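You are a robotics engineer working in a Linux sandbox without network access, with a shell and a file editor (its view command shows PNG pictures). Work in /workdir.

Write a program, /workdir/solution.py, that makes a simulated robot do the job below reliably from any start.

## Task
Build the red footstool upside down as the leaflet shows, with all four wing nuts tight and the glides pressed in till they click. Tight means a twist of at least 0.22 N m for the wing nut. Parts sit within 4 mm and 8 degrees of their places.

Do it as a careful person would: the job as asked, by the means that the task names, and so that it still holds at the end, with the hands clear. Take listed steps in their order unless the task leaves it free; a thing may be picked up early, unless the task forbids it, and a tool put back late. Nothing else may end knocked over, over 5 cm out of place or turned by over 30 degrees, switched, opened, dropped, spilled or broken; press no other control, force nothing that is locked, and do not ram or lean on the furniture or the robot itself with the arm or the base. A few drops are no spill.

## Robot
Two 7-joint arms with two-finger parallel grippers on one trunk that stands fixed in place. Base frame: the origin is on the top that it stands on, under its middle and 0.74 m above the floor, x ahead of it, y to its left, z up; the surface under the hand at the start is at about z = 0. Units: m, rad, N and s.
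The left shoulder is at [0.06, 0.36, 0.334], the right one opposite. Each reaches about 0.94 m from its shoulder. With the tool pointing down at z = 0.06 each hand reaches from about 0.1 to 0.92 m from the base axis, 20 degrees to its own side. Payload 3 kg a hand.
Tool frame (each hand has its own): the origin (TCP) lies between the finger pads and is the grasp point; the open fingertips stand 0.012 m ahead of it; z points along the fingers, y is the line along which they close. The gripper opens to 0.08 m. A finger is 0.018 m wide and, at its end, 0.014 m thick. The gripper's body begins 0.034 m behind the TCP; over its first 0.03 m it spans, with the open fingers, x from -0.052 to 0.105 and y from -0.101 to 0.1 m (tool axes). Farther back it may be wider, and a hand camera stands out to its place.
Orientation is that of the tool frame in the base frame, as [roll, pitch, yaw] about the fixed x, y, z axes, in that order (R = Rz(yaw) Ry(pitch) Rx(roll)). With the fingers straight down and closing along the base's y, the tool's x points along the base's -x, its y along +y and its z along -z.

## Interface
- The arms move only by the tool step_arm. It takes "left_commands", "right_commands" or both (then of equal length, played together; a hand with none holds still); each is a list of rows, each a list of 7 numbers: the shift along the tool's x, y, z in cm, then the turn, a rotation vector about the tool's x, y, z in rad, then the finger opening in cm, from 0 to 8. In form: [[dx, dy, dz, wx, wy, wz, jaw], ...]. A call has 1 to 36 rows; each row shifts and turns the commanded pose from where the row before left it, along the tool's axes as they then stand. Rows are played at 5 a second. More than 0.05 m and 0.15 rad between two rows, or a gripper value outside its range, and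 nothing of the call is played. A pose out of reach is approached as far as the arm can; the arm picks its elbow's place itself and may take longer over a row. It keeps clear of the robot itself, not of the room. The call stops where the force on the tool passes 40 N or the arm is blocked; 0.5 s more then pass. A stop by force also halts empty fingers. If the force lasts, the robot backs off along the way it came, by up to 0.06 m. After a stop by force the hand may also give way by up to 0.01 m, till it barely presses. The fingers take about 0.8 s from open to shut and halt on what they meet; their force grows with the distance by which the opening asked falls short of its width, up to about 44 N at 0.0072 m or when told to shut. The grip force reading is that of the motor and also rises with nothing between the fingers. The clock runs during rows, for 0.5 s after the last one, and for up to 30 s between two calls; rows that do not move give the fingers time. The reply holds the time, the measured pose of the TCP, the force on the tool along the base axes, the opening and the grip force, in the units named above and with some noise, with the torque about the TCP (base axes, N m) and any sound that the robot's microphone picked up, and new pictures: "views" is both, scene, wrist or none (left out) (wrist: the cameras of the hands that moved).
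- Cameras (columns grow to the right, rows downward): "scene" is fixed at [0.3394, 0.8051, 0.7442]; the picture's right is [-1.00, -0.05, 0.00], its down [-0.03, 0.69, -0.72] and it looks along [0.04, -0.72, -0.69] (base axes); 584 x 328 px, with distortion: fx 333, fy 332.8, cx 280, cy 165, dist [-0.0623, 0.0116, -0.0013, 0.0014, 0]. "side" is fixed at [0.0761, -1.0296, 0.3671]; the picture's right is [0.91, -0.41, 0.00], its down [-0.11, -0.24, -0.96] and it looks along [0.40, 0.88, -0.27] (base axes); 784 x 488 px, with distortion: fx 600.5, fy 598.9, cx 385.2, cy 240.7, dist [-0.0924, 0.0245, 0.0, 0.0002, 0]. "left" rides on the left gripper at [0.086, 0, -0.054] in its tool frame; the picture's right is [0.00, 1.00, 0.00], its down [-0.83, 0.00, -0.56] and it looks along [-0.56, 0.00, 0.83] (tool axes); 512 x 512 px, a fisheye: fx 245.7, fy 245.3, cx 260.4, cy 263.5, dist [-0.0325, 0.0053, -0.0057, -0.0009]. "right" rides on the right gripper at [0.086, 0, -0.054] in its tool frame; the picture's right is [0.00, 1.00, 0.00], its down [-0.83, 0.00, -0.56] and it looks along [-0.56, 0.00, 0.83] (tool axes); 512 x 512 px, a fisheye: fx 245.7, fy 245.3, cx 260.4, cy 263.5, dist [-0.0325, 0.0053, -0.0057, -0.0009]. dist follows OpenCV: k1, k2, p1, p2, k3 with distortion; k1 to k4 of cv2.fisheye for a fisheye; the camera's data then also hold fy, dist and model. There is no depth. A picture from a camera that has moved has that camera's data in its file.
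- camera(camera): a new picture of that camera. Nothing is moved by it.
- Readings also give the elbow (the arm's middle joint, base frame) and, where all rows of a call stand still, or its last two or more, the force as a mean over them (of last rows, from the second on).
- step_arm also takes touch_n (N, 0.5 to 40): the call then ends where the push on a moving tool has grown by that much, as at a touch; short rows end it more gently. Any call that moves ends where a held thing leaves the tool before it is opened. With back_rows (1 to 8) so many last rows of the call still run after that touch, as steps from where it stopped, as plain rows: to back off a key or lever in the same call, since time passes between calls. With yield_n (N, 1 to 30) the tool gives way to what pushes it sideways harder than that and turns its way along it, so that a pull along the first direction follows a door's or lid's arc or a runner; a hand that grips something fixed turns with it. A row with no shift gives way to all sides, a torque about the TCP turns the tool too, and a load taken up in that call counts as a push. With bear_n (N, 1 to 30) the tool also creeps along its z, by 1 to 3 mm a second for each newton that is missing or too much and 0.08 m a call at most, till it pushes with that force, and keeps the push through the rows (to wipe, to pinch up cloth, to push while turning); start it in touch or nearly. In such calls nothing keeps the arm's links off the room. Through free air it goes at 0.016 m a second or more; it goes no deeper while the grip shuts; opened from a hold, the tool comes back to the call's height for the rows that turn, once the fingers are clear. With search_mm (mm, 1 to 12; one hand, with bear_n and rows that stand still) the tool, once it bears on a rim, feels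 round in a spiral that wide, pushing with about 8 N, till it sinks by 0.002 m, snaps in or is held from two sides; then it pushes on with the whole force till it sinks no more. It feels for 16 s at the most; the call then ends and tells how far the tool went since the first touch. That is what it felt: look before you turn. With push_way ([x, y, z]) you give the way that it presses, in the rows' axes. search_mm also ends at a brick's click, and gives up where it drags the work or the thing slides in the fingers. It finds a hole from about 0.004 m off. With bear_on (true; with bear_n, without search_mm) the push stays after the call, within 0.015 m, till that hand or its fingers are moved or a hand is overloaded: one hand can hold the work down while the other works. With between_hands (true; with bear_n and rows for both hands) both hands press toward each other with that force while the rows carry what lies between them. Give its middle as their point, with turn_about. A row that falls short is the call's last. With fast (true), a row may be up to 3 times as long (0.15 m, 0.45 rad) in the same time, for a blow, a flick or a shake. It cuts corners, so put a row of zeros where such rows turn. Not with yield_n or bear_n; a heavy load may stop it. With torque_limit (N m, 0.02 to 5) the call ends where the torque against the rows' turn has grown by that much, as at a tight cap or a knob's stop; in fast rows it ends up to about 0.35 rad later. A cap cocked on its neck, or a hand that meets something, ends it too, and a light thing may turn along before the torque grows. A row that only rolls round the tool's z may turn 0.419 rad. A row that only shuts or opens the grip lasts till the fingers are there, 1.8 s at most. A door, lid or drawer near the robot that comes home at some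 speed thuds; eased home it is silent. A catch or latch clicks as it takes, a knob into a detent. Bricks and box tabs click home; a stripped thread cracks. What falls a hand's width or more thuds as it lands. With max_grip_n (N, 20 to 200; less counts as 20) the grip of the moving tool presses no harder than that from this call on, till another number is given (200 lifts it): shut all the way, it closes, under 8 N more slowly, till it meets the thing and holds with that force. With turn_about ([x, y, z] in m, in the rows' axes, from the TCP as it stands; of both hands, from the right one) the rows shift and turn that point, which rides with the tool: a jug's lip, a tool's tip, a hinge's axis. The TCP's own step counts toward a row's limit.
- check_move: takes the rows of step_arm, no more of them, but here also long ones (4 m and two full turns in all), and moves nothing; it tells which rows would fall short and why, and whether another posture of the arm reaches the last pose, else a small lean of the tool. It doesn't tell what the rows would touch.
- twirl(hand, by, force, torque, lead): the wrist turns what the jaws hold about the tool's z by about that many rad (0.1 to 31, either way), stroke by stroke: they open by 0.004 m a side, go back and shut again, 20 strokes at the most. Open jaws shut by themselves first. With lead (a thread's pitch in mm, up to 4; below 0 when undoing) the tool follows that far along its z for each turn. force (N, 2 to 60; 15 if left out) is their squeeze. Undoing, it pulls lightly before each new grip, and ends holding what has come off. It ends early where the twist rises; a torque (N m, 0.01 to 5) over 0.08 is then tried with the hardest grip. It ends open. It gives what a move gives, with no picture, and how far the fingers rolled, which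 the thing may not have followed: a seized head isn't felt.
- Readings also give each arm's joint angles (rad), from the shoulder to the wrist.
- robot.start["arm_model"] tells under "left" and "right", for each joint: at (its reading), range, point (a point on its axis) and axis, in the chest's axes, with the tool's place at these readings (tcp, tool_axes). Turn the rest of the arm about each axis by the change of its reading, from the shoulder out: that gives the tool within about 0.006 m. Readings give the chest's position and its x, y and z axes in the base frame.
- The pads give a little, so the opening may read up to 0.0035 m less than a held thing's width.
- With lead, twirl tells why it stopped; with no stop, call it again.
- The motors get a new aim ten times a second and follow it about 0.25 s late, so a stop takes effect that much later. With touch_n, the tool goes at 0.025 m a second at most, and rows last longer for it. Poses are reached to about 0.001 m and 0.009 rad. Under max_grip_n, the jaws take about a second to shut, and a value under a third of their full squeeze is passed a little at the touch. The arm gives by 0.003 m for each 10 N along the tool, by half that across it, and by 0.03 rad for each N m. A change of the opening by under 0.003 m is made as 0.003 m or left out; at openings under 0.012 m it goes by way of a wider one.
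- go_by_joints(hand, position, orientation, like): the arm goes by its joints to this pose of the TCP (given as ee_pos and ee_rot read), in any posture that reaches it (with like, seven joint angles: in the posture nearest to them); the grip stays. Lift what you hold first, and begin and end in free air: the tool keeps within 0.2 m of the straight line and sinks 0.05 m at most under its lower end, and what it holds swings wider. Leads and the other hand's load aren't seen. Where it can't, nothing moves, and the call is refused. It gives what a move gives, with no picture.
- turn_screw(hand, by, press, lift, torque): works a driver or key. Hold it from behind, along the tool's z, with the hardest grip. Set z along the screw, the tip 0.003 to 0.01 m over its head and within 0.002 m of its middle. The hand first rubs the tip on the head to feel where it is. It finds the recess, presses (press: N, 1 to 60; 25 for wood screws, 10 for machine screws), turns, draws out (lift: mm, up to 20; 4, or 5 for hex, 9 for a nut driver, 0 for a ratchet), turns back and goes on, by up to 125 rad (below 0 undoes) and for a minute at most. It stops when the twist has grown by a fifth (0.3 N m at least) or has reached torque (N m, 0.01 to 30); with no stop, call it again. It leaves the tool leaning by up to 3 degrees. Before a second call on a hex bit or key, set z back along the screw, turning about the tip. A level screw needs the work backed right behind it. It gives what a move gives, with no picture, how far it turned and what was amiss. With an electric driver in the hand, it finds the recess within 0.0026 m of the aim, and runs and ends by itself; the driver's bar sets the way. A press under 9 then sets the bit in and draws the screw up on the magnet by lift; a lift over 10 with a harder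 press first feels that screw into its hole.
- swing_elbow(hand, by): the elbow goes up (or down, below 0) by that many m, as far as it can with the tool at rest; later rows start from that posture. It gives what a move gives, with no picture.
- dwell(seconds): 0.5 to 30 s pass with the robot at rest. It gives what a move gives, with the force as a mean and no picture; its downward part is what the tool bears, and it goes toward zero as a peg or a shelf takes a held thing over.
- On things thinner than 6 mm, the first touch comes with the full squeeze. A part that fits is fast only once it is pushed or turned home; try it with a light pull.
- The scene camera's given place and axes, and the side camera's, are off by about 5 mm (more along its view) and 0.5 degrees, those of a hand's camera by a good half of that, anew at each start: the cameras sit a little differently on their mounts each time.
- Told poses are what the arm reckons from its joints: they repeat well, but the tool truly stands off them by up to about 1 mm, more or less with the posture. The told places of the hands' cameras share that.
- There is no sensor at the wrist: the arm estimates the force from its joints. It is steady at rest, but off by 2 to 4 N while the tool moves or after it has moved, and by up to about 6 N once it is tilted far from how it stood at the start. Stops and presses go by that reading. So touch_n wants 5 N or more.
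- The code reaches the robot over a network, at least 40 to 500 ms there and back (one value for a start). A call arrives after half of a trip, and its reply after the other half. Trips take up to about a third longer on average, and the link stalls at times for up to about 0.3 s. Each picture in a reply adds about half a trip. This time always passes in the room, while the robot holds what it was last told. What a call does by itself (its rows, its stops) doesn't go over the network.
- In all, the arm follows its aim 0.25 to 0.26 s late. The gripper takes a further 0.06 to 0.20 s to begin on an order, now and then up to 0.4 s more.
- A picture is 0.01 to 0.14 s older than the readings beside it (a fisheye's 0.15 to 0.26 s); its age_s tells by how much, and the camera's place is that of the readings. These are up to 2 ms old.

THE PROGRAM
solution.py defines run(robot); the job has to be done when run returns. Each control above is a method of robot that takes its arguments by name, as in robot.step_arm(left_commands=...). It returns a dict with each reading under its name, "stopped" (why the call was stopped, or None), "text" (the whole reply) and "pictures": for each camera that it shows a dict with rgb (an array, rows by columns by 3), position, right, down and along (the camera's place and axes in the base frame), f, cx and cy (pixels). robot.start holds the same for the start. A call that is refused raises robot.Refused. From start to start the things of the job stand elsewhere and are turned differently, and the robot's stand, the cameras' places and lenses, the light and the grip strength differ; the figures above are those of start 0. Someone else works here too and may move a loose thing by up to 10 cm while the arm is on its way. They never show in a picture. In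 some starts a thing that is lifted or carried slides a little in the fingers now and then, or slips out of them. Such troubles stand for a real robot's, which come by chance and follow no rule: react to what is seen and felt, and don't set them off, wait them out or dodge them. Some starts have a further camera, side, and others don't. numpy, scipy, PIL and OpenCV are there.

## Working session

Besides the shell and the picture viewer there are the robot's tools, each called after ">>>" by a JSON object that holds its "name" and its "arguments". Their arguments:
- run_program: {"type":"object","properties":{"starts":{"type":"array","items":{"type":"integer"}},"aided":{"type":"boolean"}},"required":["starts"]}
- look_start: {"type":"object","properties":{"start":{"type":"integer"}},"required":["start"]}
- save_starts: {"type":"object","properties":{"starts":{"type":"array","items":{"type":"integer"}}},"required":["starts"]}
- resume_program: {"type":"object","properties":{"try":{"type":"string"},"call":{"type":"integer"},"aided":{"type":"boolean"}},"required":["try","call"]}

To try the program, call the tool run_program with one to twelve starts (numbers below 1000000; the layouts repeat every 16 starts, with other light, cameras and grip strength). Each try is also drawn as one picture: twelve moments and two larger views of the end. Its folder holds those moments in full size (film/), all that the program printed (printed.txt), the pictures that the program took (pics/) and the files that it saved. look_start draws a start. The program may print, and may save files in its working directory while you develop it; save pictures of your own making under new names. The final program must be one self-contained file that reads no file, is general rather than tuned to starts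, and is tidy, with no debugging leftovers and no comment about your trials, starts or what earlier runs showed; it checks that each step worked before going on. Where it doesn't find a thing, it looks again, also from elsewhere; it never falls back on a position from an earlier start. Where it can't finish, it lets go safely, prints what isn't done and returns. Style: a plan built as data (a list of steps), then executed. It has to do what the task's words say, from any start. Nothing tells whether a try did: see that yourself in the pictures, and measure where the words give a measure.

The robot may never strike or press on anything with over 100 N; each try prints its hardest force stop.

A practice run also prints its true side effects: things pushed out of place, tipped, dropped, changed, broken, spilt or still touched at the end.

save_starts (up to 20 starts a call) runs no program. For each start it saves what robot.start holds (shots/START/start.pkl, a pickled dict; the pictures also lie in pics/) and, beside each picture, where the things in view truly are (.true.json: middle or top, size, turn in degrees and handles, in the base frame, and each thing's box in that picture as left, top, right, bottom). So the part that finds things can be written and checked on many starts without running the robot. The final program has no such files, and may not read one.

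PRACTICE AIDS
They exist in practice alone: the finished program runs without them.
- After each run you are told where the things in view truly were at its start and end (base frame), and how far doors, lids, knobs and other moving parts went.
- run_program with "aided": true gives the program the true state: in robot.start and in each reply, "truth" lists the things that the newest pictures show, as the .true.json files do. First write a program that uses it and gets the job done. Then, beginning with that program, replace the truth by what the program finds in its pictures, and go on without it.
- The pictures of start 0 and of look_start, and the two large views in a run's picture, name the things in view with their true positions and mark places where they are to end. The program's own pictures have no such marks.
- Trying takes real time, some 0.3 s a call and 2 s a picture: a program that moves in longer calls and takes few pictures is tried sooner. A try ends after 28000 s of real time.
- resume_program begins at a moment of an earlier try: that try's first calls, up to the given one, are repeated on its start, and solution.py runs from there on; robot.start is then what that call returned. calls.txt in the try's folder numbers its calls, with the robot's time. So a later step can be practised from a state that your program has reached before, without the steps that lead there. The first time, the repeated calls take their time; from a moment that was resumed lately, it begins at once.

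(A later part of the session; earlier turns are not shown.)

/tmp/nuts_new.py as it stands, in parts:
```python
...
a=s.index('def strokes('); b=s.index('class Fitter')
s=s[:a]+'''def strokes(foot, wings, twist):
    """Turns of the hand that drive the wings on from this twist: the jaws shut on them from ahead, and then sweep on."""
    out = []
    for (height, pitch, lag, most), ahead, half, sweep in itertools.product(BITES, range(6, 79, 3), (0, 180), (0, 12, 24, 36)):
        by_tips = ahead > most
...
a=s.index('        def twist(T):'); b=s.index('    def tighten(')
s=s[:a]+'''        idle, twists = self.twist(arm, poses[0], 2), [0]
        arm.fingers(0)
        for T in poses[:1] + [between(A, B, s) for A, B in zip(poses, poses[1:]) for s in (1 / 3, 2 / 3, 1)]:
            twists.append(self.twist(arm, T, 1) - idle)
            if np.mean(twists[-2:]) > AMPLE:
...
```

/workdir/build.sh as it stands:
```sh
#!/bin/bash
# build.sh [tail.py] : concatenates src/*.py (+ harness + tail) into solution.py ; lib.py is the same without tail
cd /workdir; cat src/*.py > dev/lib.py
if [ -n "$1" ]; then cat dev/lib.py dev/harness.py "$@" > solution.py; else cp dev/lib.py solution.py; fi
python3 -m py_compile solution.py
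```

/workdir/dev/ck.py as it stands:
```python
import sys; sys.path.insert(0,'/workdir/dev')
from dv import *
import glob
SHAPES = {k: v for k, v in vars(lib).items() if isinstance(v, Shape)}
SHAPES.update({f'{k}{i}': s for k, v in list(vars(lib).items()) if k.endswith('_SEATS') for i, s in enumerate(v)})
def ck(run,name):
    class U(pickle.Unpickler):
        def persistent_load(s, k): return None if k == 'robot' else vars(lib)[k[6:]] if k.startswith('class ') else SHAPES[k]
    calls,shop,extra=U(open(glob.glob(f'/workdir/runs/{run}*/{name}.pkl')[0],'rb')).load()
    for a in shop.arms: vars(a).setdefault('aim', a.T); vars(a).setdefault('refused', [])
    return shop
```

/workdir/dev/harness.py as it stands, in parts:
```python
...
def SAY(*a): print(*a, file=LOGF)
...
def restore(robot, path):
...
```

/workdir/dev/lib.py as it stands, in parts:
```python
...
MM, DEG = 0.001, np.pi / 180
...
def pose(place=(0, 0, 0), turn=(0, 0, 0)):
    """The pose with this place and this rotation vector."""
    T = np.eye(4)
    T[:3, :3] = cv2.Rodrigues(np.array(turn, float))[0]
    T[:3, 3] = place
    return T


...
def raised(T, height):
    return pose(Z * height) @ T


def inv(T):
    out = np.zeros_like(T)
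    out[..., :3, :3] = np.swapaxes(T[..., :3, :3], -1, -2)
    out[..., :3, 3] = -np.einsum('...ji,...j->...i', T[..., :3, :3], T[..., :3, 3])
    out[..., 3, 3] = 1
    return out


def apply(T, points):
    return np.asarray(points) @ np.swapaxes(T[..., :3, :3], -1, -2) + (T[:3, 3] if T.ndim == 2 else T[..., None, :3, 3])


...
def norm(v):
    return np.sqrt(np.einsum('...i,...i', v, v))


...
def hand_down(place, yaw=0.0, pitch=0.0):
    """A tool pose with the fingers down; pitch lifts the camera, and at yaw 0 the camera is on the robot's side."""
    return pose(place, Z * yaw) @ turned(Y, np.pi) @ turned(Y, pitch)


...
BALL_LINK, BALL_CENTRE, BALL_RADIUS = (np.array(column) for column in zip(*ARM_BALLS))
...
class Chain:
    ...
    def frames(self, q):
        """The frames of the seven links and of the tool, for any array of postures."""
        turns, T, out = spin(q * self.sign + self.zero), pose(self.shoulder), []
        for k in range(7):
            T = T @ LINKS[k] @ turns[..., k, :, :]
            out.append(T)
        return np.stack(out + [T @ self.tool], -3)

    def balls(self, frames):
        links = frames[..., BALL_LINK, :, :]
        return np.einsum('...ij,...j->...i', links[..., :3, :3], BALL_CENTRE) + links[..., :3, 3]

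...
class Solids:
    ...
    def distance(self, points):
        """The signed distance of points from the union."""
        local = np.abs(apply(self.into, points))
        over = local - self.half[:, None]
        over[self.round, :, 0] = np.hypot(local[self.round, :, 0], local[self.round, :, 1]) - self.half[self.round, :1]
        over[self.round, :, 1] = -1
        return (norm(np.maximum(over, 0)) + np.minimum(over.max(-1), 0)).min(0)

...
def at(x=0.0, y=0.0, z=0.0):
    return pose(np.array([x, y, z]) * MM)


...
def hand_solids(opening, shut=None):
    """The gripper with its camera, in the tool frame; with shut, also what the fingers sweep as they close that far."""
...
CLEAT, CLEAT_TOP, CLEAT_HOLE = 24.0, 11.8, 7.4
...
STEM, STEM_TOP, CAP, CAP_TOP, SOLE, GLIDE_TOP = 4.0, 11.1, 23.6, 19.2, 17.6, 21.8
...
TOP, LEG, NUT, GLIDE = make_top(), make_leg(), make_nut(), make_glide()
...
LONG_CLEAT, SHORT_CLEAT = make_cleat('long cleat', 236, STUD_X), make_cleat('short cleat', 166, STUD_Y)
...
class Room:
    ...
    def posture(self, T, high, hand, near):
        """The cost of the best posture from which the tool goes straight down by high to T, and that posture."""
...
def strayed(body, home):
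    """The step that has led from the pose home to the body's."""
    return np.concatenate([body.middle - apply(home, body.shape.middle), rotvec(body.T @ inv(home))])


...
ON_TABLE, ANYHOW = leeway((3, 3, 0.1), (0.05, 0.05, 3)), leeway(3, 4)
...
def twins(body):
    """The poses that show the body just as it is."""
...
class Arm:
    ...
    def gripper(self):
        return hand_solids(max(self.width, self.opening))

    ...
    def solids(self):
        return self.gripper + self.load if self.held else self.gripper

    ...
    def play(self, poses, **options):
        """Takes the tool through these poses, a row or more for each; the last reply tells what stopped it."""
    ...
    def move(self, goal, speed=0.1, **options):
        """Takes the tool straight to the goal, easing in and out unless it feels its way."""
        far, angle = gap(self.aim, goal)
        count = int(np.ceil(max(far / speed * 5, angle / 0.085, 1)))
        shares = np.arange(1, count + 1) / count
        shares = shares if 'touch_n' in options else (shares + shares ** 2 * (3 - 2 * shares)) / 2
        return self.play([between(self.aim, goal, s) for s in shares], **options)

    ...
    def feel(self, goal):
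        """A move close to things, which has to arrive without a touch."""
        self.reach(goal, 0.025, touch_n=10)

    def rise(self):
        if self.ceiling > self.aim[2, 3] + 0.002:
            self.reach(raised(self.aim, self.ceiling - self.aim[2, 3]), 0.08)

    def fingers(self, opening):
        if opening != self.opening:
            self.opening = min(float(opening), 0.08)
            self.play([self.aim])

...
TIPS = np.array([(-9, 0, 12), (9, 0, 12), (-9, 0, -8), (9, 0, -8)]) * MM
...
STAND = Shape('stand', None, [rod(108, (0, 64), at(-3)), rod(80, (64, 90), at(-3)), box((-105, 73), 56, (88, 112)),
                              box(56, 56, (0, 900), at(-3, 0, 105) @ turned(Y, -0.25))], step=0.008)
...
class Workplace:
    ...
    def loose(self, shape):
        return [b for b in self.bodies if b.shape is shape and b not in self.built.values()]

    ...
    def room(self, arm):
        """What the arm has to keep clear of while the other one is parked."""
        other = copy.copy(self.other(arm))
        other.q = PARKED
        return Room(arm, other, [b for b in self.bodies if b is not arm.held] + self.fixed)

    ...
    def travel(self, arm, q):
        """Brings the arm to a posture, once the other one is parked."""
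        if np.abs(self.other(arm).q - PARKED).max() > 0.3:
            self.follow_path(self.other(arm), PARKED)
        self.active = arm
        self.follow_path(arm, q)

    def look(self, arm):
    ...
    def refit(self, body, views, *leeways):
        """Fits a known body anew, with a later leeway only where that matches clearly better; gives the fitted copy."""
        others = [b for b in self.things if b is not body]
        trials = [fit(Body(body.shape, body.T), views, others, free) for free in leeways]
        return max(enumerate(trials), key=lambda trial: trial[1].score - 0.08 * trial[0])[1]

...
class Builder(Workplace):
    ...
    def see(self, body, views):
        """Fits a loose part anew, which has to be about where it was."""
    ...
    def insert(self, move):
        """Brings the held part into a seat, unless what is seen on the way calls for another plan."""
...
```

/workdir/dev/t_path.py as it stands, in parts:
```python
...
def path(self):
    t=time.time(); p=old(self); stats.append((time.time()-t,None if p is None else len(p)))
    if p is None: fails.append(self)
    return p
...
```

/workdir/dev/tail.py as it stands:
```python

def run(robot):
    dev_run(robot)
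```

View /workdir/pics/tmp.png

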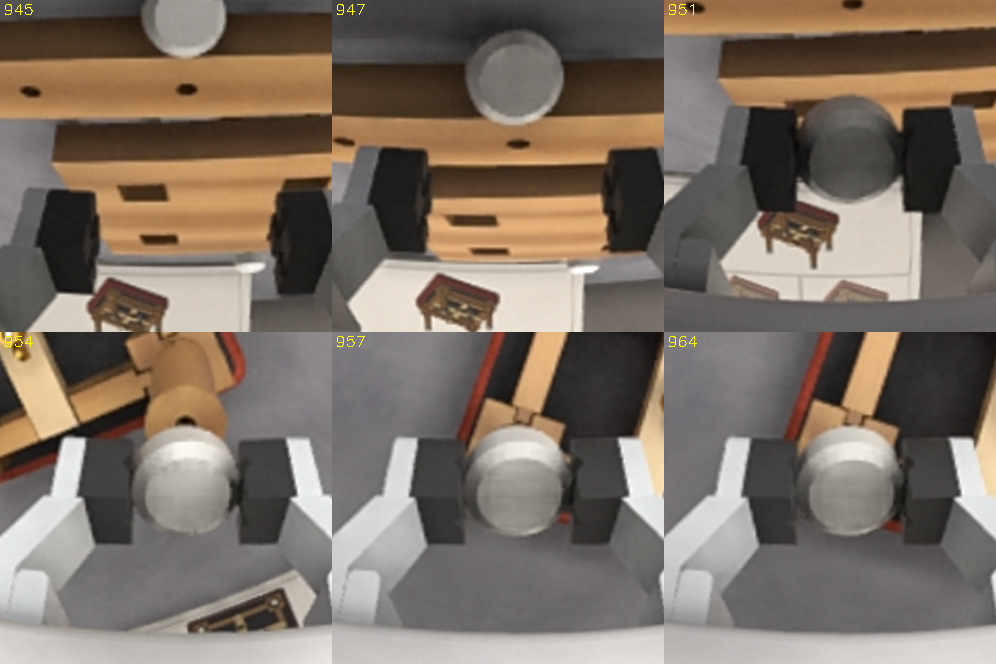

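```bash
cd /workdir && sed -n 1312,1322p runs/032_start16/log.txt | sed 's/step_ar //; s/ M \[[^]]*\]//; s/  */ /g' | cut -c1-150; echo; sed -n 1478,1513p runs/032_start23/log.txt | sed 's/step_ar //; s/ M \[[^]]*\]//; s/ F \[[^]]*\]//; s/  */ /g' | cut -c1-130 | grep -v "top True"
```

```text
 top True at [368.84 -57.62 0.04] moved [-0.02 -0.1 0.02] 0.0
 refit leg score 0.74 at [ 448.51 -163.23 55.47] yaw 92.6 tilt 0.3 moved [-0.02 -0.05 0.16] [0. 0.03 0.06]
#851 t1634.9 r right=1 touch=10 p [ 448.7 -164.6 261.6] F [ 0.3 0. -0.4] w21.9 g42.7 
#852 t1636.9 r right=7 touch=8 p [ 448.5 -164.5 249.9] F [-0.4 1.4 -1.3] w21.9 g43.1 
#853 t1637.9 r right=1 p [ 448.8 -163.7 249.9] F [-0.3 0.3 -1. ] w30.9 g0.0 
#854 t1638.8 r right=2 p [ 448. -163.8 280.4] F [-1. -1.2 -2. ] w30.9 g0.0 
#855 t1639.8 r right=2 views=wrist p [ 448.1 -163.9 280.2] F [-0.8 -1.3 -2. ] w30.9 g0.1 
 top True at [368.6 -57.46 0. ] moved [-0.24 0.14 -0.04] -0.0
 refit leg score 0.66 at [ 448.25 -162.96 55.52] yaw 92.6 tilt 0.4 moved [ 0.16 -0.04 0.11] [ 0.03 0.01 -0.04]
 refit glide score 0.42 at [ 448.61 -163.6 216.35] yaw -99.4 tilt 0.3 moved [-0.29 -0.02 -6.07] [ 0. -0.01 0. ]
!! TROUBLE no glide can be brought to its place < action set_in <lambda> _choose choose

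#939 t1839.0 r go_by_j p [234.5 120. 283.9] w38.6 g0.0 
#940 t1840.7 r go_by_j p [262.4 62.1 238.6] w38.6 g0.2 
#941 t1842.4 r go_by_j p [ 85.4 114.5 89.3] w38.6 g0.1 
#942 t1843.4 r right=2 views=wrist p [ 85.5 114.6 89.4] w38.6 g0.1 
 refit glide score 0.65 at [ 86.11 115.2 0.01] yaw 102.0 tilt 0.0 moved [-0. -0.77 0. ] [ 0. -0. -0.]
#943 t1845.7 r right=8 touch=10 p [ 86.1 115.2 54. ] w38.6 g0.0 
#944 t1846.8 r right=2 views=wrist p [ 86.2 115.2 54.1] w38.6 g0.2 
 refit glide score 0.53 at [ 86.2 115.53 0.01] yaw 102.0 tilt 0.0 moved [ 0.3 -0.16 0. ] [ 0. -0. -0.]
#945 t1848.7 r right=6 touch=10 p [ 85.5 115.3 23.4] w38.6 g0.0 
#946 t1849.7 r right=1 p [ 85.6 115.3 23.4] w22.2 g40.1 
#947 t1851.3 r right=5 p [ 86.4 115. 88.8] w22.2 g39.4 
#948 t1852.3 r right=2 views=wrist p [ 86.3 115.2 88.7] w22.2 g39.9 
 held glide score 0.26 at [ 85.99 115.98 65.11] yaw 101.9 tilt 0.2 moved [-0.9 0.14 -0.42] [ 0.07 0.13 -0. ]
#949 t1856.3 r go_by_j p [200. 169.4 426.8] w22.2 g40.1 
#950 t1859.1 r go_by_j p [301.5 94.5 228.5] w22.2 g40.4 
#951 t1861.9 r go_by_j p [384.6 3.5 320.6] w22.2 g39.9 
#952 t1863.3 r go_by_j p [422. -35.8 280.3] w22.2 g40.0 
#953 t1864.3 r right=2 views=wrist p [422. -35.7 280.6] w22.2 g40.4 
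 held glide score 0.30 at [420.89 -36.09 257.23] yaw -164.5 tilt 0.3 moved [-0.17 -0.01 -0.21] [ 0.01 -0.06 -0. ]
 refit leg score 0.53 at [423.06 -36.14 54.84] yaw 87.9 tilt 0.4 moved [ 0.35 -1.85 -0.23] [-0.23 0.34 0.11]
#954 t1865.6 r right=1 p [424.1 -34.7 280.7] w22.2 g39.4 
#955 t1867.0 r right=4 touch=10 p [423.8 -34.4 264.6] w22.2 g40.1 
#956 t1868.0 r right=2 views=wrist p [423.7 -34.5 264.7] w22.2 g40.0 
 held glide score 0.45 at [423.71 -34.86 242.2 ] yaw -164.0 tilt 0.8 moved [ 1.16 0.08 -0.87] [ 0.01 -0.58 0. ]
 refit leg score 0.56 at [423.39 -34.87 54.86] yaw 88.0 tilt 0.3 moved [0.68 0. 0.08] [-0.18 -0.41 0.14]
#957 t1869.5 r right=2 touch=10 p [422.1 -34.8 259.5] w22.2 g40.2 
#958 t1871.5 r right=7 touch=8 p [422.5 -35. 248.3] w22.2 g40.0 
#959 t1872.5 r right=1 p [422.5 -35. 248.2] w31.2 g0.1 
#960 t1873.8 r right=3 p [422.2 -35.3 279.9] w31.2 g0.1 
#961 t1874.8 r right=2 views=wrist p [422.2 -35.3 279.7] w31.2 g0.0 
 refit leg score 0.49 at [423.22 -36.68 55. ] yaw 88.2 tilt 0.8 moved [-0.61 0.28 0.12] [-0.19 0.63 0.16]
 refit glide score 0.24 at [421.98 -35.33 222.34] yaw -163.8 tilt 0.8 moved [0.03 0.46 0.45] [-0.01 -0. 0. ]
!! TROUBLE the glide is not to be seen in its place < dev_run carry_out action set_in insert
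```

```bash
cd /workdir && OMP_NUM_THREADS=1 python3 dev/vv.py 032_start23 0.65 0 944:256:310:180 948:256:340:180 953:256:330:180 956:256:340:180 961:256:300:180 && cp pics/tmp.png pics/a.png && OMP_NUM_THREADS=1 python3 dev/vv.py 032_start16 0.65 0 855:256:300:180 && python3 -c "
import cv2,numpy as np; a=cv2.imread('/workdir/pics/a.png'); b=cv2.imread('/workdir/pics/tmp.png'); h,w=b.shape[:2]; a[-h:,-w:]=b; cv2.imwrite('/workdir/pics/tmp.png',a)"
```

```text
(no output)
```

View /workdir/pics/tmp.png

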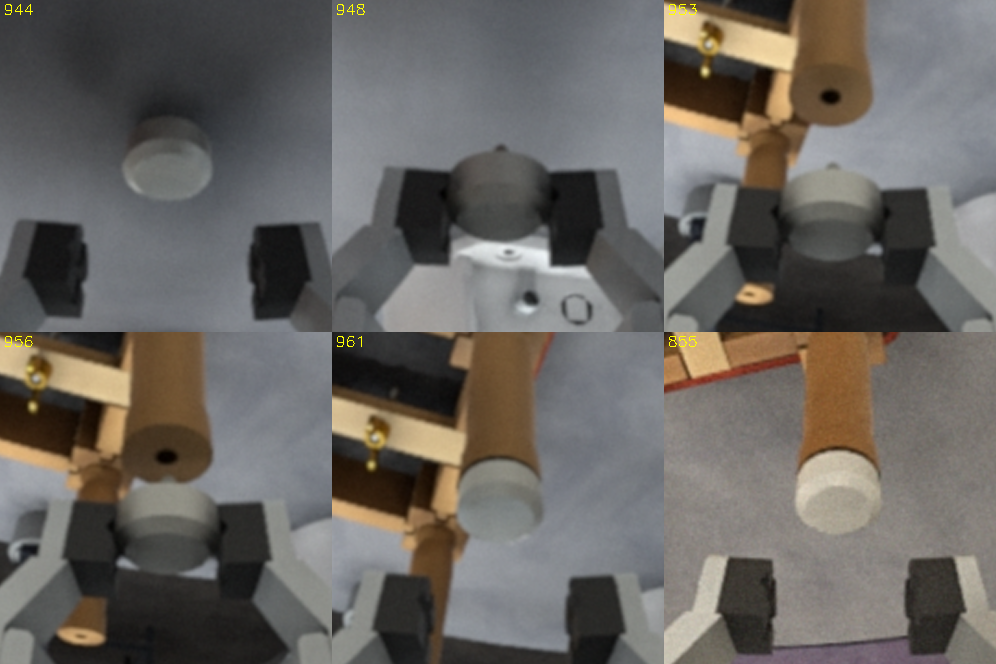

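```bash
cd /workdir && OMP_NUM_THREADS=1 python3 dev/vv.py 032_start18 0.65 0 640:256:280:220 801:256:280:220 814:256:280:220 && cp pics/tmp.png pics/a.png && OMP_NUM_THREADS=1 python3 dev/vv.py 032_start23 0.65 0 507:256:280:220 627:256:280:220 725:256:280:220 && python3 -c "
import cv2,numpy as np; a=cv2.imread('/workdir/pics/a.png'); b=cv2.imread('/workdir/pics/tmp.png'); cv2.imwrite('/workdir/pics/tmp.png',np.vstack([a,b]))"
```

```text
(no output)
```

View /workdir/pics/tmp.png

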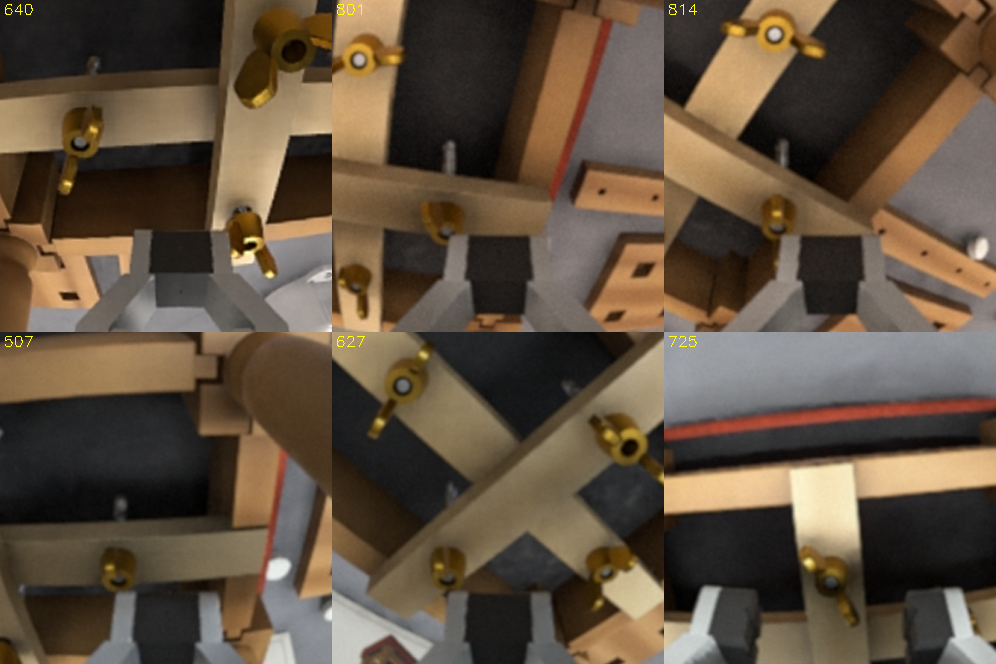

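```bash
cd /workdir && sed -n '1727,1793p' runs/032_start18/log.txt | sed 's/step_ar //; s/ M \[[^]]*\]//; s/  */ /g' | cut -c1-215 | grep -vE "top True|refit|hints|views=wrist|held glide"
```

```text
-- choose glide: r3.0 x0 z26 p-20 w24 d4 from [ 23. 223. 0.] to [ 357. -158. 222.] (1.0s)
#1136 t2345.9 r right=1 p [ 528.3 -549.8 240.6] F [0.2 0.5 0.9] w40.1 g0.0 
#1137 t2353.9 r go_by_j p [ 74.4 -966.5 357.7] F [ 0.1 -0.3 0.6] w40.1 g0.0 
#1138 t2357.0 r go_by_j p [-468.4 -700.2 605.4] F [ 1.7 -0.2 0.9] w40.1 g0.0 
#1139 t2359.3 r go_by_j p [-411.3 -231.8 890.9] F [1.6 0.4 0.2] w40.1 g0.1 
#1140 t2362.2 r go_by_j p [-144. -235.4 1070.9] F [-0.8 -0.4 0.8] w40.1 g0.0 
#1141 t2364.1 r go_by_j p [128.2 152.8 808.4] F [1.3 1.2 0.3] w40.1 g0.0 
#1142 t2365.8 r go_by_j p [268.5 209.2 378.2] F [0.5 0.9 0.5] w40.1 g0.0 
#1143 t2367.8 r go_by_j p [ 22.4 198.6 123.4] F [ 1. 0.6 -0.4] w40.1 g0.1 
#1144 t2369.2 r go_by_j p [ 22.9 223. 91.9] F [ 1. -0.4 -0.3] w40.1 g0.1 
#1146 t2372.9 r right=8 touch=10 p [ 25. 223.3 56.5] F [ 2.5 -1.3 0.2] w40.1 g0.0 
#1148 t2376.5 r right=7 touch=10 p [ 23.8 224.8 27. ] F [ 0.8 -0.1 -0.7] w40.1 g0.0 
#1149 t2377.4 r right=1 touch=10 p [ 24.1 223.3 25.4] F [ 0.8 0.8 -0.2] w40.1 g0.2 
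#1150 t2378.9 r right=1 p [ 24.1 223.4 25.5] F [ 0.9 0.7 -0.2] w22.2 g39.8 
#1151 t2380.6 r right=5 p [ 24.6 223.6 90.7] F [ 1.3 -0.3 -0.8] w22.2 g40.1 
#1152 t2381.6 r right=1 p [ 22.9 223.4 92.3] F [ 0.3 -0.1 -0.7] w22.2 g40.1 
 SLID [ 1.16 0.27 -2.81] [ 0.22 0.54 -0.38]
!! TROUBLE the right arm finds no free path < action set_in insert travel follow_path
-- review [ 23.1 223.4 92.2]
!! TROUBLE the right arm finds no free path < review look_around look_from travel follow_path
-- review [ 23.1 223.4 92.2]
#1156 t2407.2 r go_by_j p [ 24.8 226.9 148.9] F [ 1.3 0.1 -0.5] w22.2 g40.1 
#1157 t2408.8 r go_by_j p [300.6 159.3 153.4] F [-0.6 -0.3 0.9] w22.2 g39.7 
#1158 t2410.5 r go_by_j p [131.5 317.1 480.3] F [-0.1 1. 0.7] w22.2 g40.3 
#1159 go_by_joints REFUSED it found no way there; nothing moved [-2.73 -0.16 -1.9 1.89 -1.44 0.86 -0.04] [-2.36 -0.45 -1.66 1.03 -1.46 0.17 -0.37]
#1160 t2414.8 r right=18 p [-118.2 286.5 903.7] F [1.9 0.7 0.6] w22.2 g40.0 right hand out of reach, approached as far as the arm can: row 16 (row 16: the arm would meet the robot's body; short by 0.018 m and 0.052 
!! TROUBLE the right arm was stopped on its way < look_from travel follow_path <genexpr> swing
-- review [-118.2 286.5 903.7]
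#1162 go_by_joints REFUSED it found no way there; nothing moved [-2.37 -0.32 -1.86 1.17 -1.29 0.2 -0.35] [-2.8 0.85 -2.8 1.13 -0.9 -0.52 -1.14]
#1163 t2423.9 r go_by_j p [ 79.7 43.8 1133.4] F [0.7 1. 0.4] w22.2 g40.3 
#1164 t2426.4 r go_by_j p [-203.2 -172.1 1109.2] F [0.4 0.8 0.6] w22.2 g40.2 
#1165 go_by_joints REFUSED it found no way there; nothing moved [-1.88 -0.8 -0.56 0.96 -0. 0.97 0.31] [-0.91 -1.08 -0.22 1.23 0.15 1.13 0.41]
#1166 t2432.5 r right=20 p [ -89.5 -352. 1083.9] F [-3.3 -0.4 2.2] w22.2 g39.8 
#1167 t2436.2 r go_by_j p [ 87.7 -150.8 1039.6] F [-0.9 0.7 1.3] w22.2 g40.2 
#1168 go_by_joints REFUSED it found no way there; nothing moved [-0.6 -1.09 0.1 1.32 0.81 1.31 0.23] [-0.12 -1.66 -0.13 1.12 0.7 1.05 0.47]
#1169 t2442.0 r right=24 p [-527.9 -276. 886.5] F [-1.2 2. 2. ] w22.2 g40.4 
 OTHER POSTURE [ 0.15 -1.07 1.46 1.27 -0.74 1.23 0.74] [-0.13 -1.67 0.8 1.3 0.31 1.1 0.25]
#1170 t2446.4 r go_by_j p [-323.1 177.3 702.3] F [-0.5 1.4 1.6] w22.2 g40.3 
#1171 t2449.9 r go_by_j p [-187. 166.8 319.9] F [0.4 0.3 0. ] w22.2 g39.8 
#1173 t2453.6 r go_by_j p [-146.4 270.3 240. ] F [ 0.3 -0.4 -0.5] w22.2 g40.3 
#1175 t2457.0 r go_by_j p [-257.4 286.5 319.8] F [ 1.1 0.1 -0.6] w22.2 g40.5 
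 found glide score 0.58 at [ 61.32 279.01 21.8 ] yaw 23.0 tilt 180.0 moved [0. 0. 0.] [0. 0. 0.]
-- choose glide: r0.9 x2 z24 p-20 w23 d4 held to [ 357. -158. 222.] (0.1s)
#1177 t2464.5 r go_by_j p [-414.8 131.3 811.5] F [0.4 1.5 0.2] w22.2 g40.2 
#1178 go_by_joints REFUSED it found no way there; nothing moved [-0.09 -1.06 0.92 0.75 0.94 1.31 1.17] [ 0.18 -1.07 0.06 0.29 0.89 1.02 0.73]
#1179 t2469.2 r right=18 p [-585.5 -360.1 959.5] F [0. 1.3 1.4] w22.2 g40.0 
#1180 t2472.0 r go_by_j p [-214.2 -167.3 1127.1] F [-0.1 1.4 0.8] w22.2 g40.1 
#1181 go_by_joints REFUSED it found no way there; nothing moved [ 0.43 -0.88 0.45 1.01 0.53 0.81 -0.38] [ 0. -0.69 0.67 1.74 0.49 1.1 -1.78]
#1182 t2474.9 r right=29 p [ -58.2 -23.7 1062.7] F [-0.5 -0.1 0.9] w22.2 g39.8 right hand out of reach, approached as far as the arm can: row 9 (row 9: the arm would meet the robot's body; short by 0.012 m and 0.035
!! TROUBLE the right arm was stopped on its way < insert travel follow_path <genexpr> swing
== saved failed at call 1183, cpu 203 t2475 mem 350
```

```bash
cd /workdir && cat > dev/t_body.py <<'E'
import sys; sys.path.insert(0,'/workdir/dev')
from ck import *
shop=ck('032_start18','failed'); arm=shop.arms[1]
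for q in (np.array([-2.37,-0.32,-1.86,1.17,-1.29,0.2,-0.35]), arm.q):
    F=arm.chain.frames(q); B=arm.chain.balls(F); d=STAND.solids.distance(B)-BALL_RADIUS
    k=d.argmin(); print(q, 'link',BALL_LINK[k],B[k],d[k], 'hand', arm.gripper.distance(apply(inv(F[7]),STAND.cloud)).min(), F[7][:3,3], F[6][:3,3],F[3][:3,3])
E
OMP_NUM_THREADS=1 python3 dev/t_body.py; OMP_NUM_THREADS=1 timeout 500 python3 dev/t_why.py 2>&1 | cut -c1-220
```

```text
[-2.37 -0.32 -1.86  1.17 -1.29  0.2  -0.35] link 5 [-0.069  0.056  0.858] 0.04977578059698927 hand 0.10470106984261762 [-0.118  0.289  0.9  ] [-0.077  0.089  0.864] [ 0.092 -0.218  0.627]
[ 0.372 -0.796  0.527  1.23   0.419  0.874 -0.747] link 4 [-0.2   -0.175  0.945] 0.09454219285879784 hand 0.04365538317589004 [-0.058 -0.023  1.063] [-0.144 -0.211  1.043] [-0.119 -0.385  0.606]
1 short cleat [ 0.195 -0.31  -0.   ] yaw 52 z [0. 0. 1.] top [ 0.336 -0.069] 94 [('top', 19)]
    left 150 {'arm-30': 34, 'arm-40': 49, 'shaft': 36, 'arm-20': 13, 'arm-50': 10, 'arm-60': 8}
    right 150 {'shaft': 81, 'arm-50': 2, 'arm-20': 18, 'arm-10': 4, 'arm-30': 24, 'arm-40': 21}
3 leg [0.495 0.104 0.027] yaw 81 z [ 0.013 -0.996 -0.084] top [ 0.34  -0.062] 89 [('top', 24), ('holder plate', 30), ('leg', 42), ('glide', 34)]
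    left 37 {'shaft': 37}
    right 0 {}
3 short cleat [ 0.049 -0.215  0.   ] yaw 166 z [-0.  0.  1.] top [ 0.34  -0.062] 89 []
    left 150 {'arm-60': 84, 'arm-70': 66}
    right 150 {'arm-40': 2, 'arm-50': 10, 'arm-60': 121, 'shaft': 13, 'arm-70': 4}
6 glide [0.242 0.337 0.022] yaw 143 z [-0.  0. -1.] top [0.378 0.047] 20 [('holder bar', 32)]
    left 150 {'shaft': 102, 'ok': 16, 'arm0': 12, 'arm40': 12, 'arm10': 8}
    right 150 {'arm-20': 30, 'ok': 20, 'shaft': 48, 'arm-30': 12, 'arm-10': 16, 'arm0': 16, 'arm10': 4, 'arm-40': 4}
10 short cleat [ 0.189 -0.292  0.   ] yaw -85 z [0. 0. 1.] top [ 0.346 -0.175] -94 [('top', 25)]
    left 150 {'shaft': 150}
    right 150 {'shaft': 142, 'arm-60': 2, 'arm-70': 6}
12 leg [0.445 0.252 0.027] yaw -4 z [-0.069 -0.995 -0.076] top [0.31  0.075] -85 [('top', 2), ('holder plate', 32)]
    left 43 {'shaft': 43}
    right 0 {}
12 wing nut [ 0.181  0.388 -0.   ] yaw -114 z [ 0. -0.  1.] top [0.31  0.075] -85 [('holder bar', 43)]
    left 150 {'shaft': 16, 'arm-20': 10, 'arm-30': 14, 'noIK': 56, 'arm-40': 16, 'arm0': 1, 'arm-10': 1, 'arm-50': 4, 'arm-60': 6, 'arm-70': 4, 'arm-80': 4, 'arm-90': 14, 'arm-100': 2, 'arm-110': 2}
    right 134 {'arm-80': 12, 'arm-60': 10, 'arm-40': 10, 'arm-50': 14, 'arm-90': 30, 'arm-70': 8, 'arm-20': 6, 'arm-10': 3, 'noIK': 20, 'arm-30': 4, 'arm-100': 6, 'arm-110': 10, 'arm0': 1}
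12 glide [0.179 0.269 0.   ] yaw -109 z [ 0. -0.  1.] top [0.31  0.075] -85 [('holder bar', 42)]
    left 150 {'shaft': 150}
    right 150 {'shaft': 102, 'arm-60': 8, 'arm-40': 40}
15 wing nut [ 0.137 -0.247  0.   ] yaw -164 z [-0. -0.  1.] top [ 0.291 -0.117] -88 [('top', 31)]
    left 150 {'shaft': 124, 'arm-70': 8, 'arm-40': 2, 'arm-80': 9, 'arm-60': 2, 'arm-90': 5}
    right 44 {'shaft': 12, 'noIK': 19, 'arm-80': 4, 'arm-90': 7, 'arm-100': 2}
```

View /workdir/start0/pics/000_side.png

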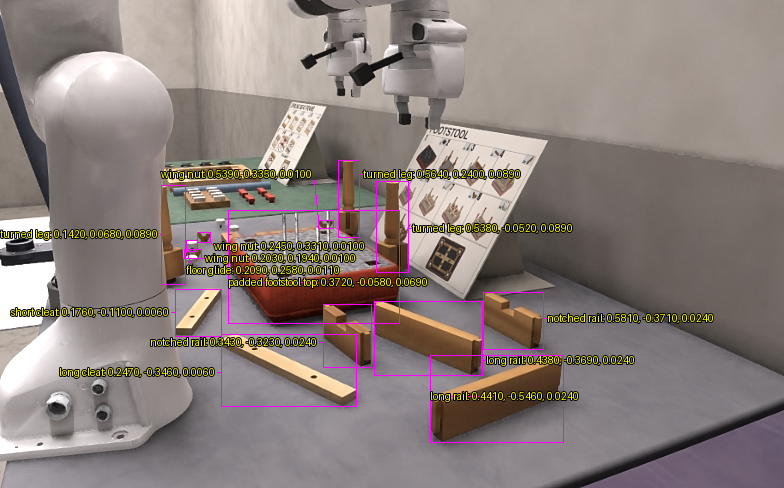

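```bash
cd /workdir && cat dev/maps.py | head -30; OMP_NUM_THREADS=1 python3 dev/maps.py 1 3 10 12 15 6; python3 -c "
import cv2; im=cv2.imread('/workdir/pics/tmp.png'); print(im.shape)"
```

```text
import sys; sys.path.insert(0,'/workdir/dev')
from t_plan import *
def chart(shop,title='',S=340,extra=()):
    im=np.full((int(0.85*S),int(1.4*S),3),235,np.uint8)
    px=lambda p: np.int32(np.stack([(0.7-p[...,1])*S,(0.72-p[...,0])*S],-1))
    for y in (0.36,-0.36): cv2.circle(im,tuple(px(np.array([0.06,y])).tolist()),int(0.07*S),(90,90,90),-1)
    col={'red':(200,40,40),'wood':(190,140,70),'brass':(0,130,0),'white':(40,40,220),None:(90,90,90)}
    for b in shop.things:
        c=apply(b.T,b.shape.cloud); c=c[c[:,2]<0.25]
        for p in px(c): cv2.circle(im,tuple(p.tolist()),1,(150,150,150) if b.shape in (PLATE,BAR,LEAFLET) else (120,60,0) if b.shape is LEG else (220,160,0) if b.shape in (LONG_CLEAT,SHORT_CLEAT) else col[b.shape.colour],-1)
    for c,k in extra:
        for p in px(c): cv2.circle(im,tuple(p.tolist()),1,k,-1)
    cv2.putText(im,title,(3,16),0,0.6,(0,0,0)); return im
if __name__=='__main__':
    mont([chart(shop_of(int(n)),n) for n in sys.argv[1:]],'/workdir/pics/tmp.png',4)
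(578, 1900, 3)
```

View /workdir/pics/tmp.png

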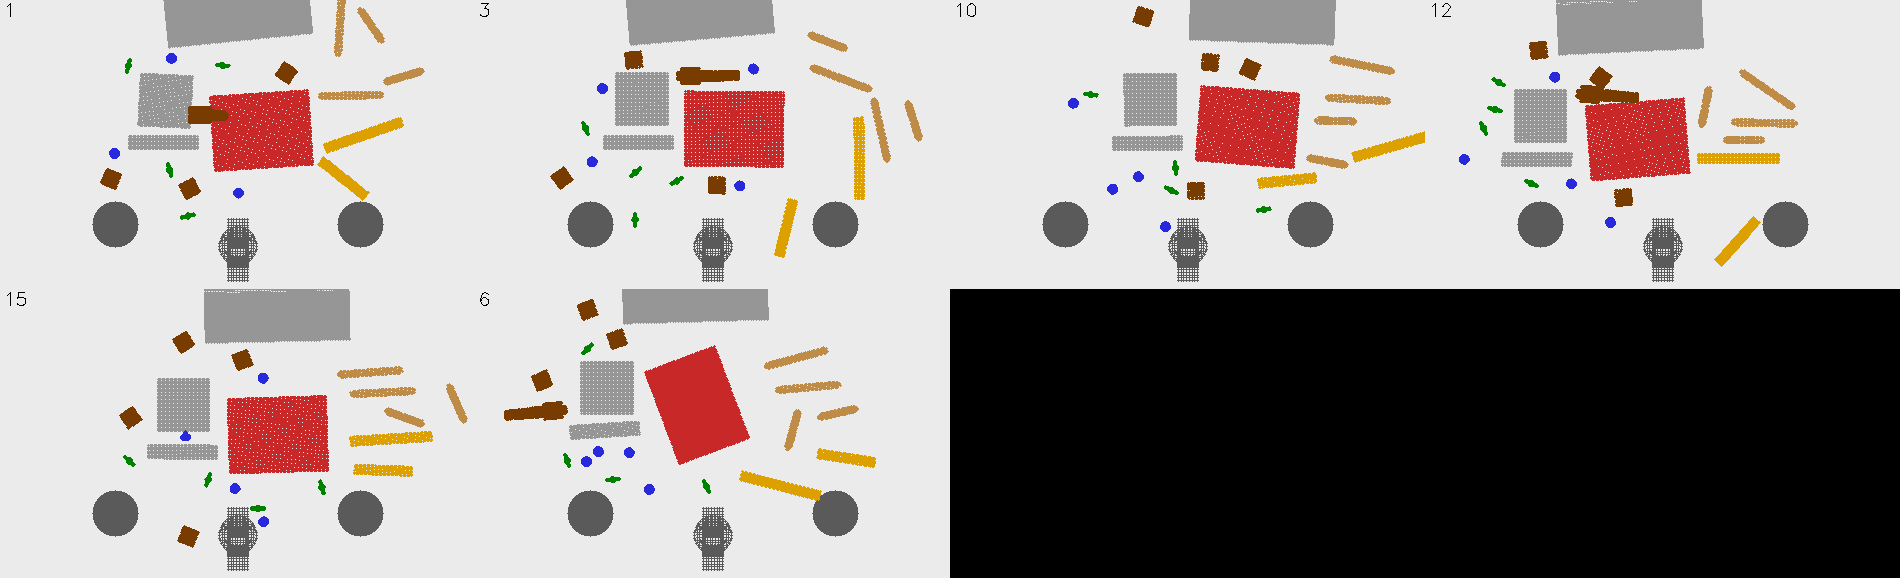

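```bash
cd /workdir && cat dev/t8.py; grep -l "bear_" runs/*/log.txt; for f in $(grep -l "bear_" runs/02[5-7]*/log.txt); do grep -B2 -A4 "bear_" $f | sed 's/step_ar //; s/ M \[[^]]*\]//; s/  */ /g' | cut -c1-200 | head -30; done
```

```text
def run(robot):
    try:
        shop, _ = restore(robot, '/workdir/runs/028_start14/s0_1.pkl')
        for a in shop.arms: a.barred = []
        def drag(body, top, shift, yaw, pitch, force, side=0):
            head = apply(body.T, (side, 0, top * MM))
            T = hand_down(head, yaw * DEG, pitch * DEG); T = raised(T, head[2] - apply(T, TIPS)[:, 2].min()); T = pose((head - apply(T, TIPS)[apply(T, TIPS)[:, 2].round(5) == apply(T, TIPS)[:, 2].round(5).min()].mean(0))) @ T
            _, arm, q = min(((*shop.room(a).posture(T, 0.065, hand_solids(0), a.q), a) for a in shop.arms), key=lambda c: c[0]) and min(((c, a, q) for a in shop.arms for c, q in [shop.room(a).posture(T, 0.065, hand_solids(0), a.q)]), key=lambda c: c[0])
            arm.fingers(0); shop.travel(arm, q); shop.see(body, [shop.look(arm)]); before = body.T
            arm.feel(raised(T, 0.008)); arm.move(raised(T, -0.006), 0.005, touch_n=force)
            arm.play([arm.aim] * 3)
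            arm.move(pose(shift) @ arm.aim, 0.02, touch_n=20); arm.play([arm.aim] * 3)
            arm.rise(); body.T = pose(shift) @ body.T
            seen = shop.refit(body, [shop.look(arm)], 2 * ON_TABLE, 5 * ON_TABLE); body.T = before
            alt = shop.refit(body, [shop.look(arm)], 2 * ON_TABLE); body.T = max(seen, alt, key=lambda b: b.score).T
            SAY('DRAG', body.shape.name, 'asked', np.array(shift) / MM, 'got', strayed(body, before)[:3] / MM, strayed(body, before)[3:] / DEG)
        c = shop.loose(SHORT_CLEAT)[0]; c.T = twins(c)[0]
        drag(c, CLEAT_TOP, (0.0, 0.05, 0), 180, 0, 6)
        drag(c, CLEAT_TOP, (0.03, -0.04, 0), 180, 0, 10, 0.04)
        drag(c, CLEAT_TOP, (-0.03, 0.0, 0), 180, -20, 6, -0.03)
        n = min(shop.loose(NUT), key=lambda b: norm(b.middle - (0.27, 0.45, 0)))
        drag(n, 21, (-0.01, 0.02, 0), 0, 0, 6)
        n = min(shop.loose(NUT), key=lambda b: norm(b.middle - (0.09, 0.13, 0)))
        drag(n, 21, (0.03, -0.02, 0), 180, 0, 6)
        g = min(shop.loose(GLIDE), key=lambda b: norm(b.middle - (0.29, 0.52, 0)))
        drag(g, GLIDE_TOP, (0.0, 0.03, 0), 0, 0, 6)
    except Exception:
        SAY(traceback.format_exc())
```

```bash
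cd /workdir && grep "saved s0_1" runs/028_start14/log.txt runs/032_start30/log.txt; grep -E "found (short cleat|long cleat|wing nut|glide|notched)" runs/032_start30/log.txt | cut -c1-90; cat > dev/t8.py <<'E'

def run(robot):
    try:
        shop, _ = restore(robot, '/workdir/runs/032_start30/s0_1.pkl')
        def drag(body, top, shift, yaw, pitch, force, side=0, bear=True):
            head = apply(body.T, (side, 0, top * MM))
            T = hand_down(head, yaw * DEG, pitch * DEG) @ at(-9 * np.sign(-pitch), 0, -12)
            if apply(T, TIPS)[:, 2].min() < head[2] - 1e-4: T = hand_down(head, yaw * DEG, pitch * DEG) @ at(9 * np.sign(-pitch), 0, -12); SAY('other sign')
            _, arm, q = min(((c, a, q) for a in shop.arms for c, q in [shop.room(a).posture(T, 0.065, hand_solids(0), a.q)]), key=lambda c: c[0])
            arm.fingers(0); shop.travel(arm, q); shop.see(body, [shop.look(arm)]); before = body.T
            arm.feel(raised(T, 0.008)); arm.move(raised(T, -0.006), 0.005, touch_n=5 if bear else force)
            arm.play([arm.aim] * 3)
            arm.move(pose(shift) @ arm.aim, 0.025, **({'bear_n': force} if bear else {'touch_n': 20})); arm.play([arm.aim] * 3)
            arm.rise(); body.T = pose(shift) @ body.T; view = shop.look(arm)
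            seen = shop.refit(body, [view], 2 * ON_TABLE, 5 * ON_TABLE); body.T = before
            alt = shop.refit(body, [view], 2 * ON_TABLE); body.T = max(seen, alt, key=lambda b: b.score).T
            SAY('DRAG', body.shape.name, 'asked', np.array(shift) / MM, 'got', strayed(body, before)[:3] / MM, strayed(body, before)[3:] / DEG, max(seen.score, alt.score))
        c = shop.loose(SHORT_CLEAT)[0]; c.T = twins(c)[0]; ax = c.T[:3, 0]; ay = c.T[:3, 1]
        drag(c, CLEAT_TOP, ay * 0.02, 180, 0, 6, bear=False)
        drag(c, CLEAT_TOP, -ay * 0.02, 180, 0, 8)
        drag(c, CLEAT_TOP, ax * 0.03, 180, -20, 6, 0.07, bear=False)
        drag(c, CLEAT_TOP, -ax * 0.03 + ay * 0.02, 180, 20, 8, -0.07)
        n = min(shop.loose(NUT), key=lambda b: norm(b.middle - (0.27, 0.45, 0)))
        drag(n, 21, (-0.01, 0.02, 0), 0, 0, 6, bear=False)
        g = min(shop.loose(GLIDE), key=lambda b: norm(b.middle - (0.29, 0.52, 0)))
        drag(g, GLIDE_TOP, (0.0, 0.03, 0), 0, 0, 6, bear=False)
    except Exception:
        SAY(traceback.format_exc())
E
./build.sh dev/t8.py
```

```text
runs/028_start14/log.txt:== saved s0_1 at call 30, cpu 12
runs/032_start30/log.txt:== saved s0_1 at call 35, cpu 13 t90 mem 341
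  found long cleat score 0.81 at [ 291.19 -278.44    0.01] yaw -101.2 tilt 0.0 moved [0. 0
  found short cleat score 0.91 at [ 145.89 -157.19    0.02] yaw -96.6 tilt 0.0 moved [0. 0
  found notched rail score 0.79 at [ 379.26 -292.68   -0.01] yaw 106.6 tilt 0.0 moved [0. 
  found notched rail score 0.77 at [ 462.19 -419.3    -0.03] yaw 116.4 tilt 0.0 moved [0. 
  found wing nut score 0.80 at [185.44 262.56   0.  ] yaw -44.9 tilt 0.0 moved [0. 0. 0.] 
  found wing nut score 0.76 at [215.69  10.93   0.01] yaw 76.2 tilt 0.0 moved [0. 0. 0.] [
  found wing nut score 0.75 at [270.23 451.87   0.  ] yaw -11.1 tilt 0.0 moved [0. 0. 0.] 
  found wing nut score 0.75 at [ 86.21 128.     0.01] yaw -33.9 tilt 0.0 moved [0. 0. 0.] 
  found glide score 0.78 at [532.55  38.26   0.01] yaw -172.9 tilt 0.0 moved [0. 0. 0.] [0
  found glide score 0.73 at [291.53 519.38   0.  ] yaw -10.7 tilt 0.0 moved [0. 0. 0.] [0.
  found glide score 0.71 at [161.24 205.91   0.02] yaw -107.6 tilt 0.0 moved [0. 0. 0.] [0
  found glide score 0.70 at [381.53 431.89   0.01] yaw -4.0 tilt 0.0 moved [0. 0. 0.] [0. 
  found glide score 0.85 at [372.24 159.73  21.81] yaw -114.0 tilt 180.0 moved [0. 0. 0.] 
```

>>> {"name": "resume_program", "arguments": {"try": "032_start30", "call": 35}}

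```text
start 30: the program ran to its end; ended at 137 s after 28 calls; force stops 1, the hardest at 40 N; side effects: none; picture: runs/033_start30/film.png
truly, at the start (base frame, m): padded footstool top middle [0.372, 0.005, 0.069], turned -89.0 degrees; turned leg middle [0.609, 0.327, 0.089], turned -161.0 degrees; turned leg middle [0.469, 0.434, 0.089], turned -169.0 degrees; turned leg middle [0.191, 0.445, 0.089], turned -25.0 degrees; turned leg middle [0.534, 0.182, 0.089], turned 85.0 degrees; long rail middle [0.448, -0.252, 0.024], turned -86.0 degrees; long rail middle [0.594, -0.324, 0.024], turned 127.0 degrees; notched rail middle [0.381, -0.293, 0.024], turned 107.0 degrees; notched rail middle [0.464, -0.419, 0.024], turned -63.0 degrees; long cleat middle [0.293, -0.279, 0.006], turned -101.0 degrees; short cleat middle [0.147, -0.157, 0.006], turned 84.0 degrees; wing nut middle [0.186, 0.263, 0.01], turned 135.0 degrees; wing nut middle [0.217, 0.011, 0.01], turned 76.0 degrees; wing nut middle [0.087, 0.128, 0.01], turned -35.0 degrees; wing nut middle [0.271, 0.453, 0.01], turned 169.0 degrees; floor glide middle [0.292, 0.52, 0.011], turned 50.0 degrees
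truly, at the end (base frame, m): padded footstool top middle [0.372, 0.005, 0.069], turned -89.0 degrees; turned leg middle [0.609, 0.327, 0.089], turned -161.0 degrees; turned leg middle [0.469, 0.434, 0.089], turned -169.0 degrees; turned leg middle [0.191, 0.445, 0.089], turned -25.0 degrees; turned leg middle [0.534, 0.182, 0.089], turned 85.0 degrees; long rail middle [0.448, -0.252, 0.024], turned -86.0 degrees; long rail middle [0.594, -0.324, 0.024], turned 127.0 degrees; notched rail middle [0.381, -0.293, 0.024], turned 107.0 degrees; notched rail middle [0.464, -0.419, 0.024], turned -63.0 degrees; long cleat middle [0.293, -0.279, 0.006], turned -101.0 degrees; short cleat middle [0.149, -0.158, 0.006], turned 83.0 degrees; wing nut middle [0.186, 0.263, 0.01], turned 135.0 degrees; wing nut middle [0.217, 0.011, 0.01], turned 76.0 degrees; wing nut middle [0.087, 0.128, 0.01], turned -35.0 degrees; wing nut middle [0.271, 0.453, 0.01], turned 169.0 degrees; floor glide middle [0.292, 0.52, 0.011], turned 50.0 degrees
```

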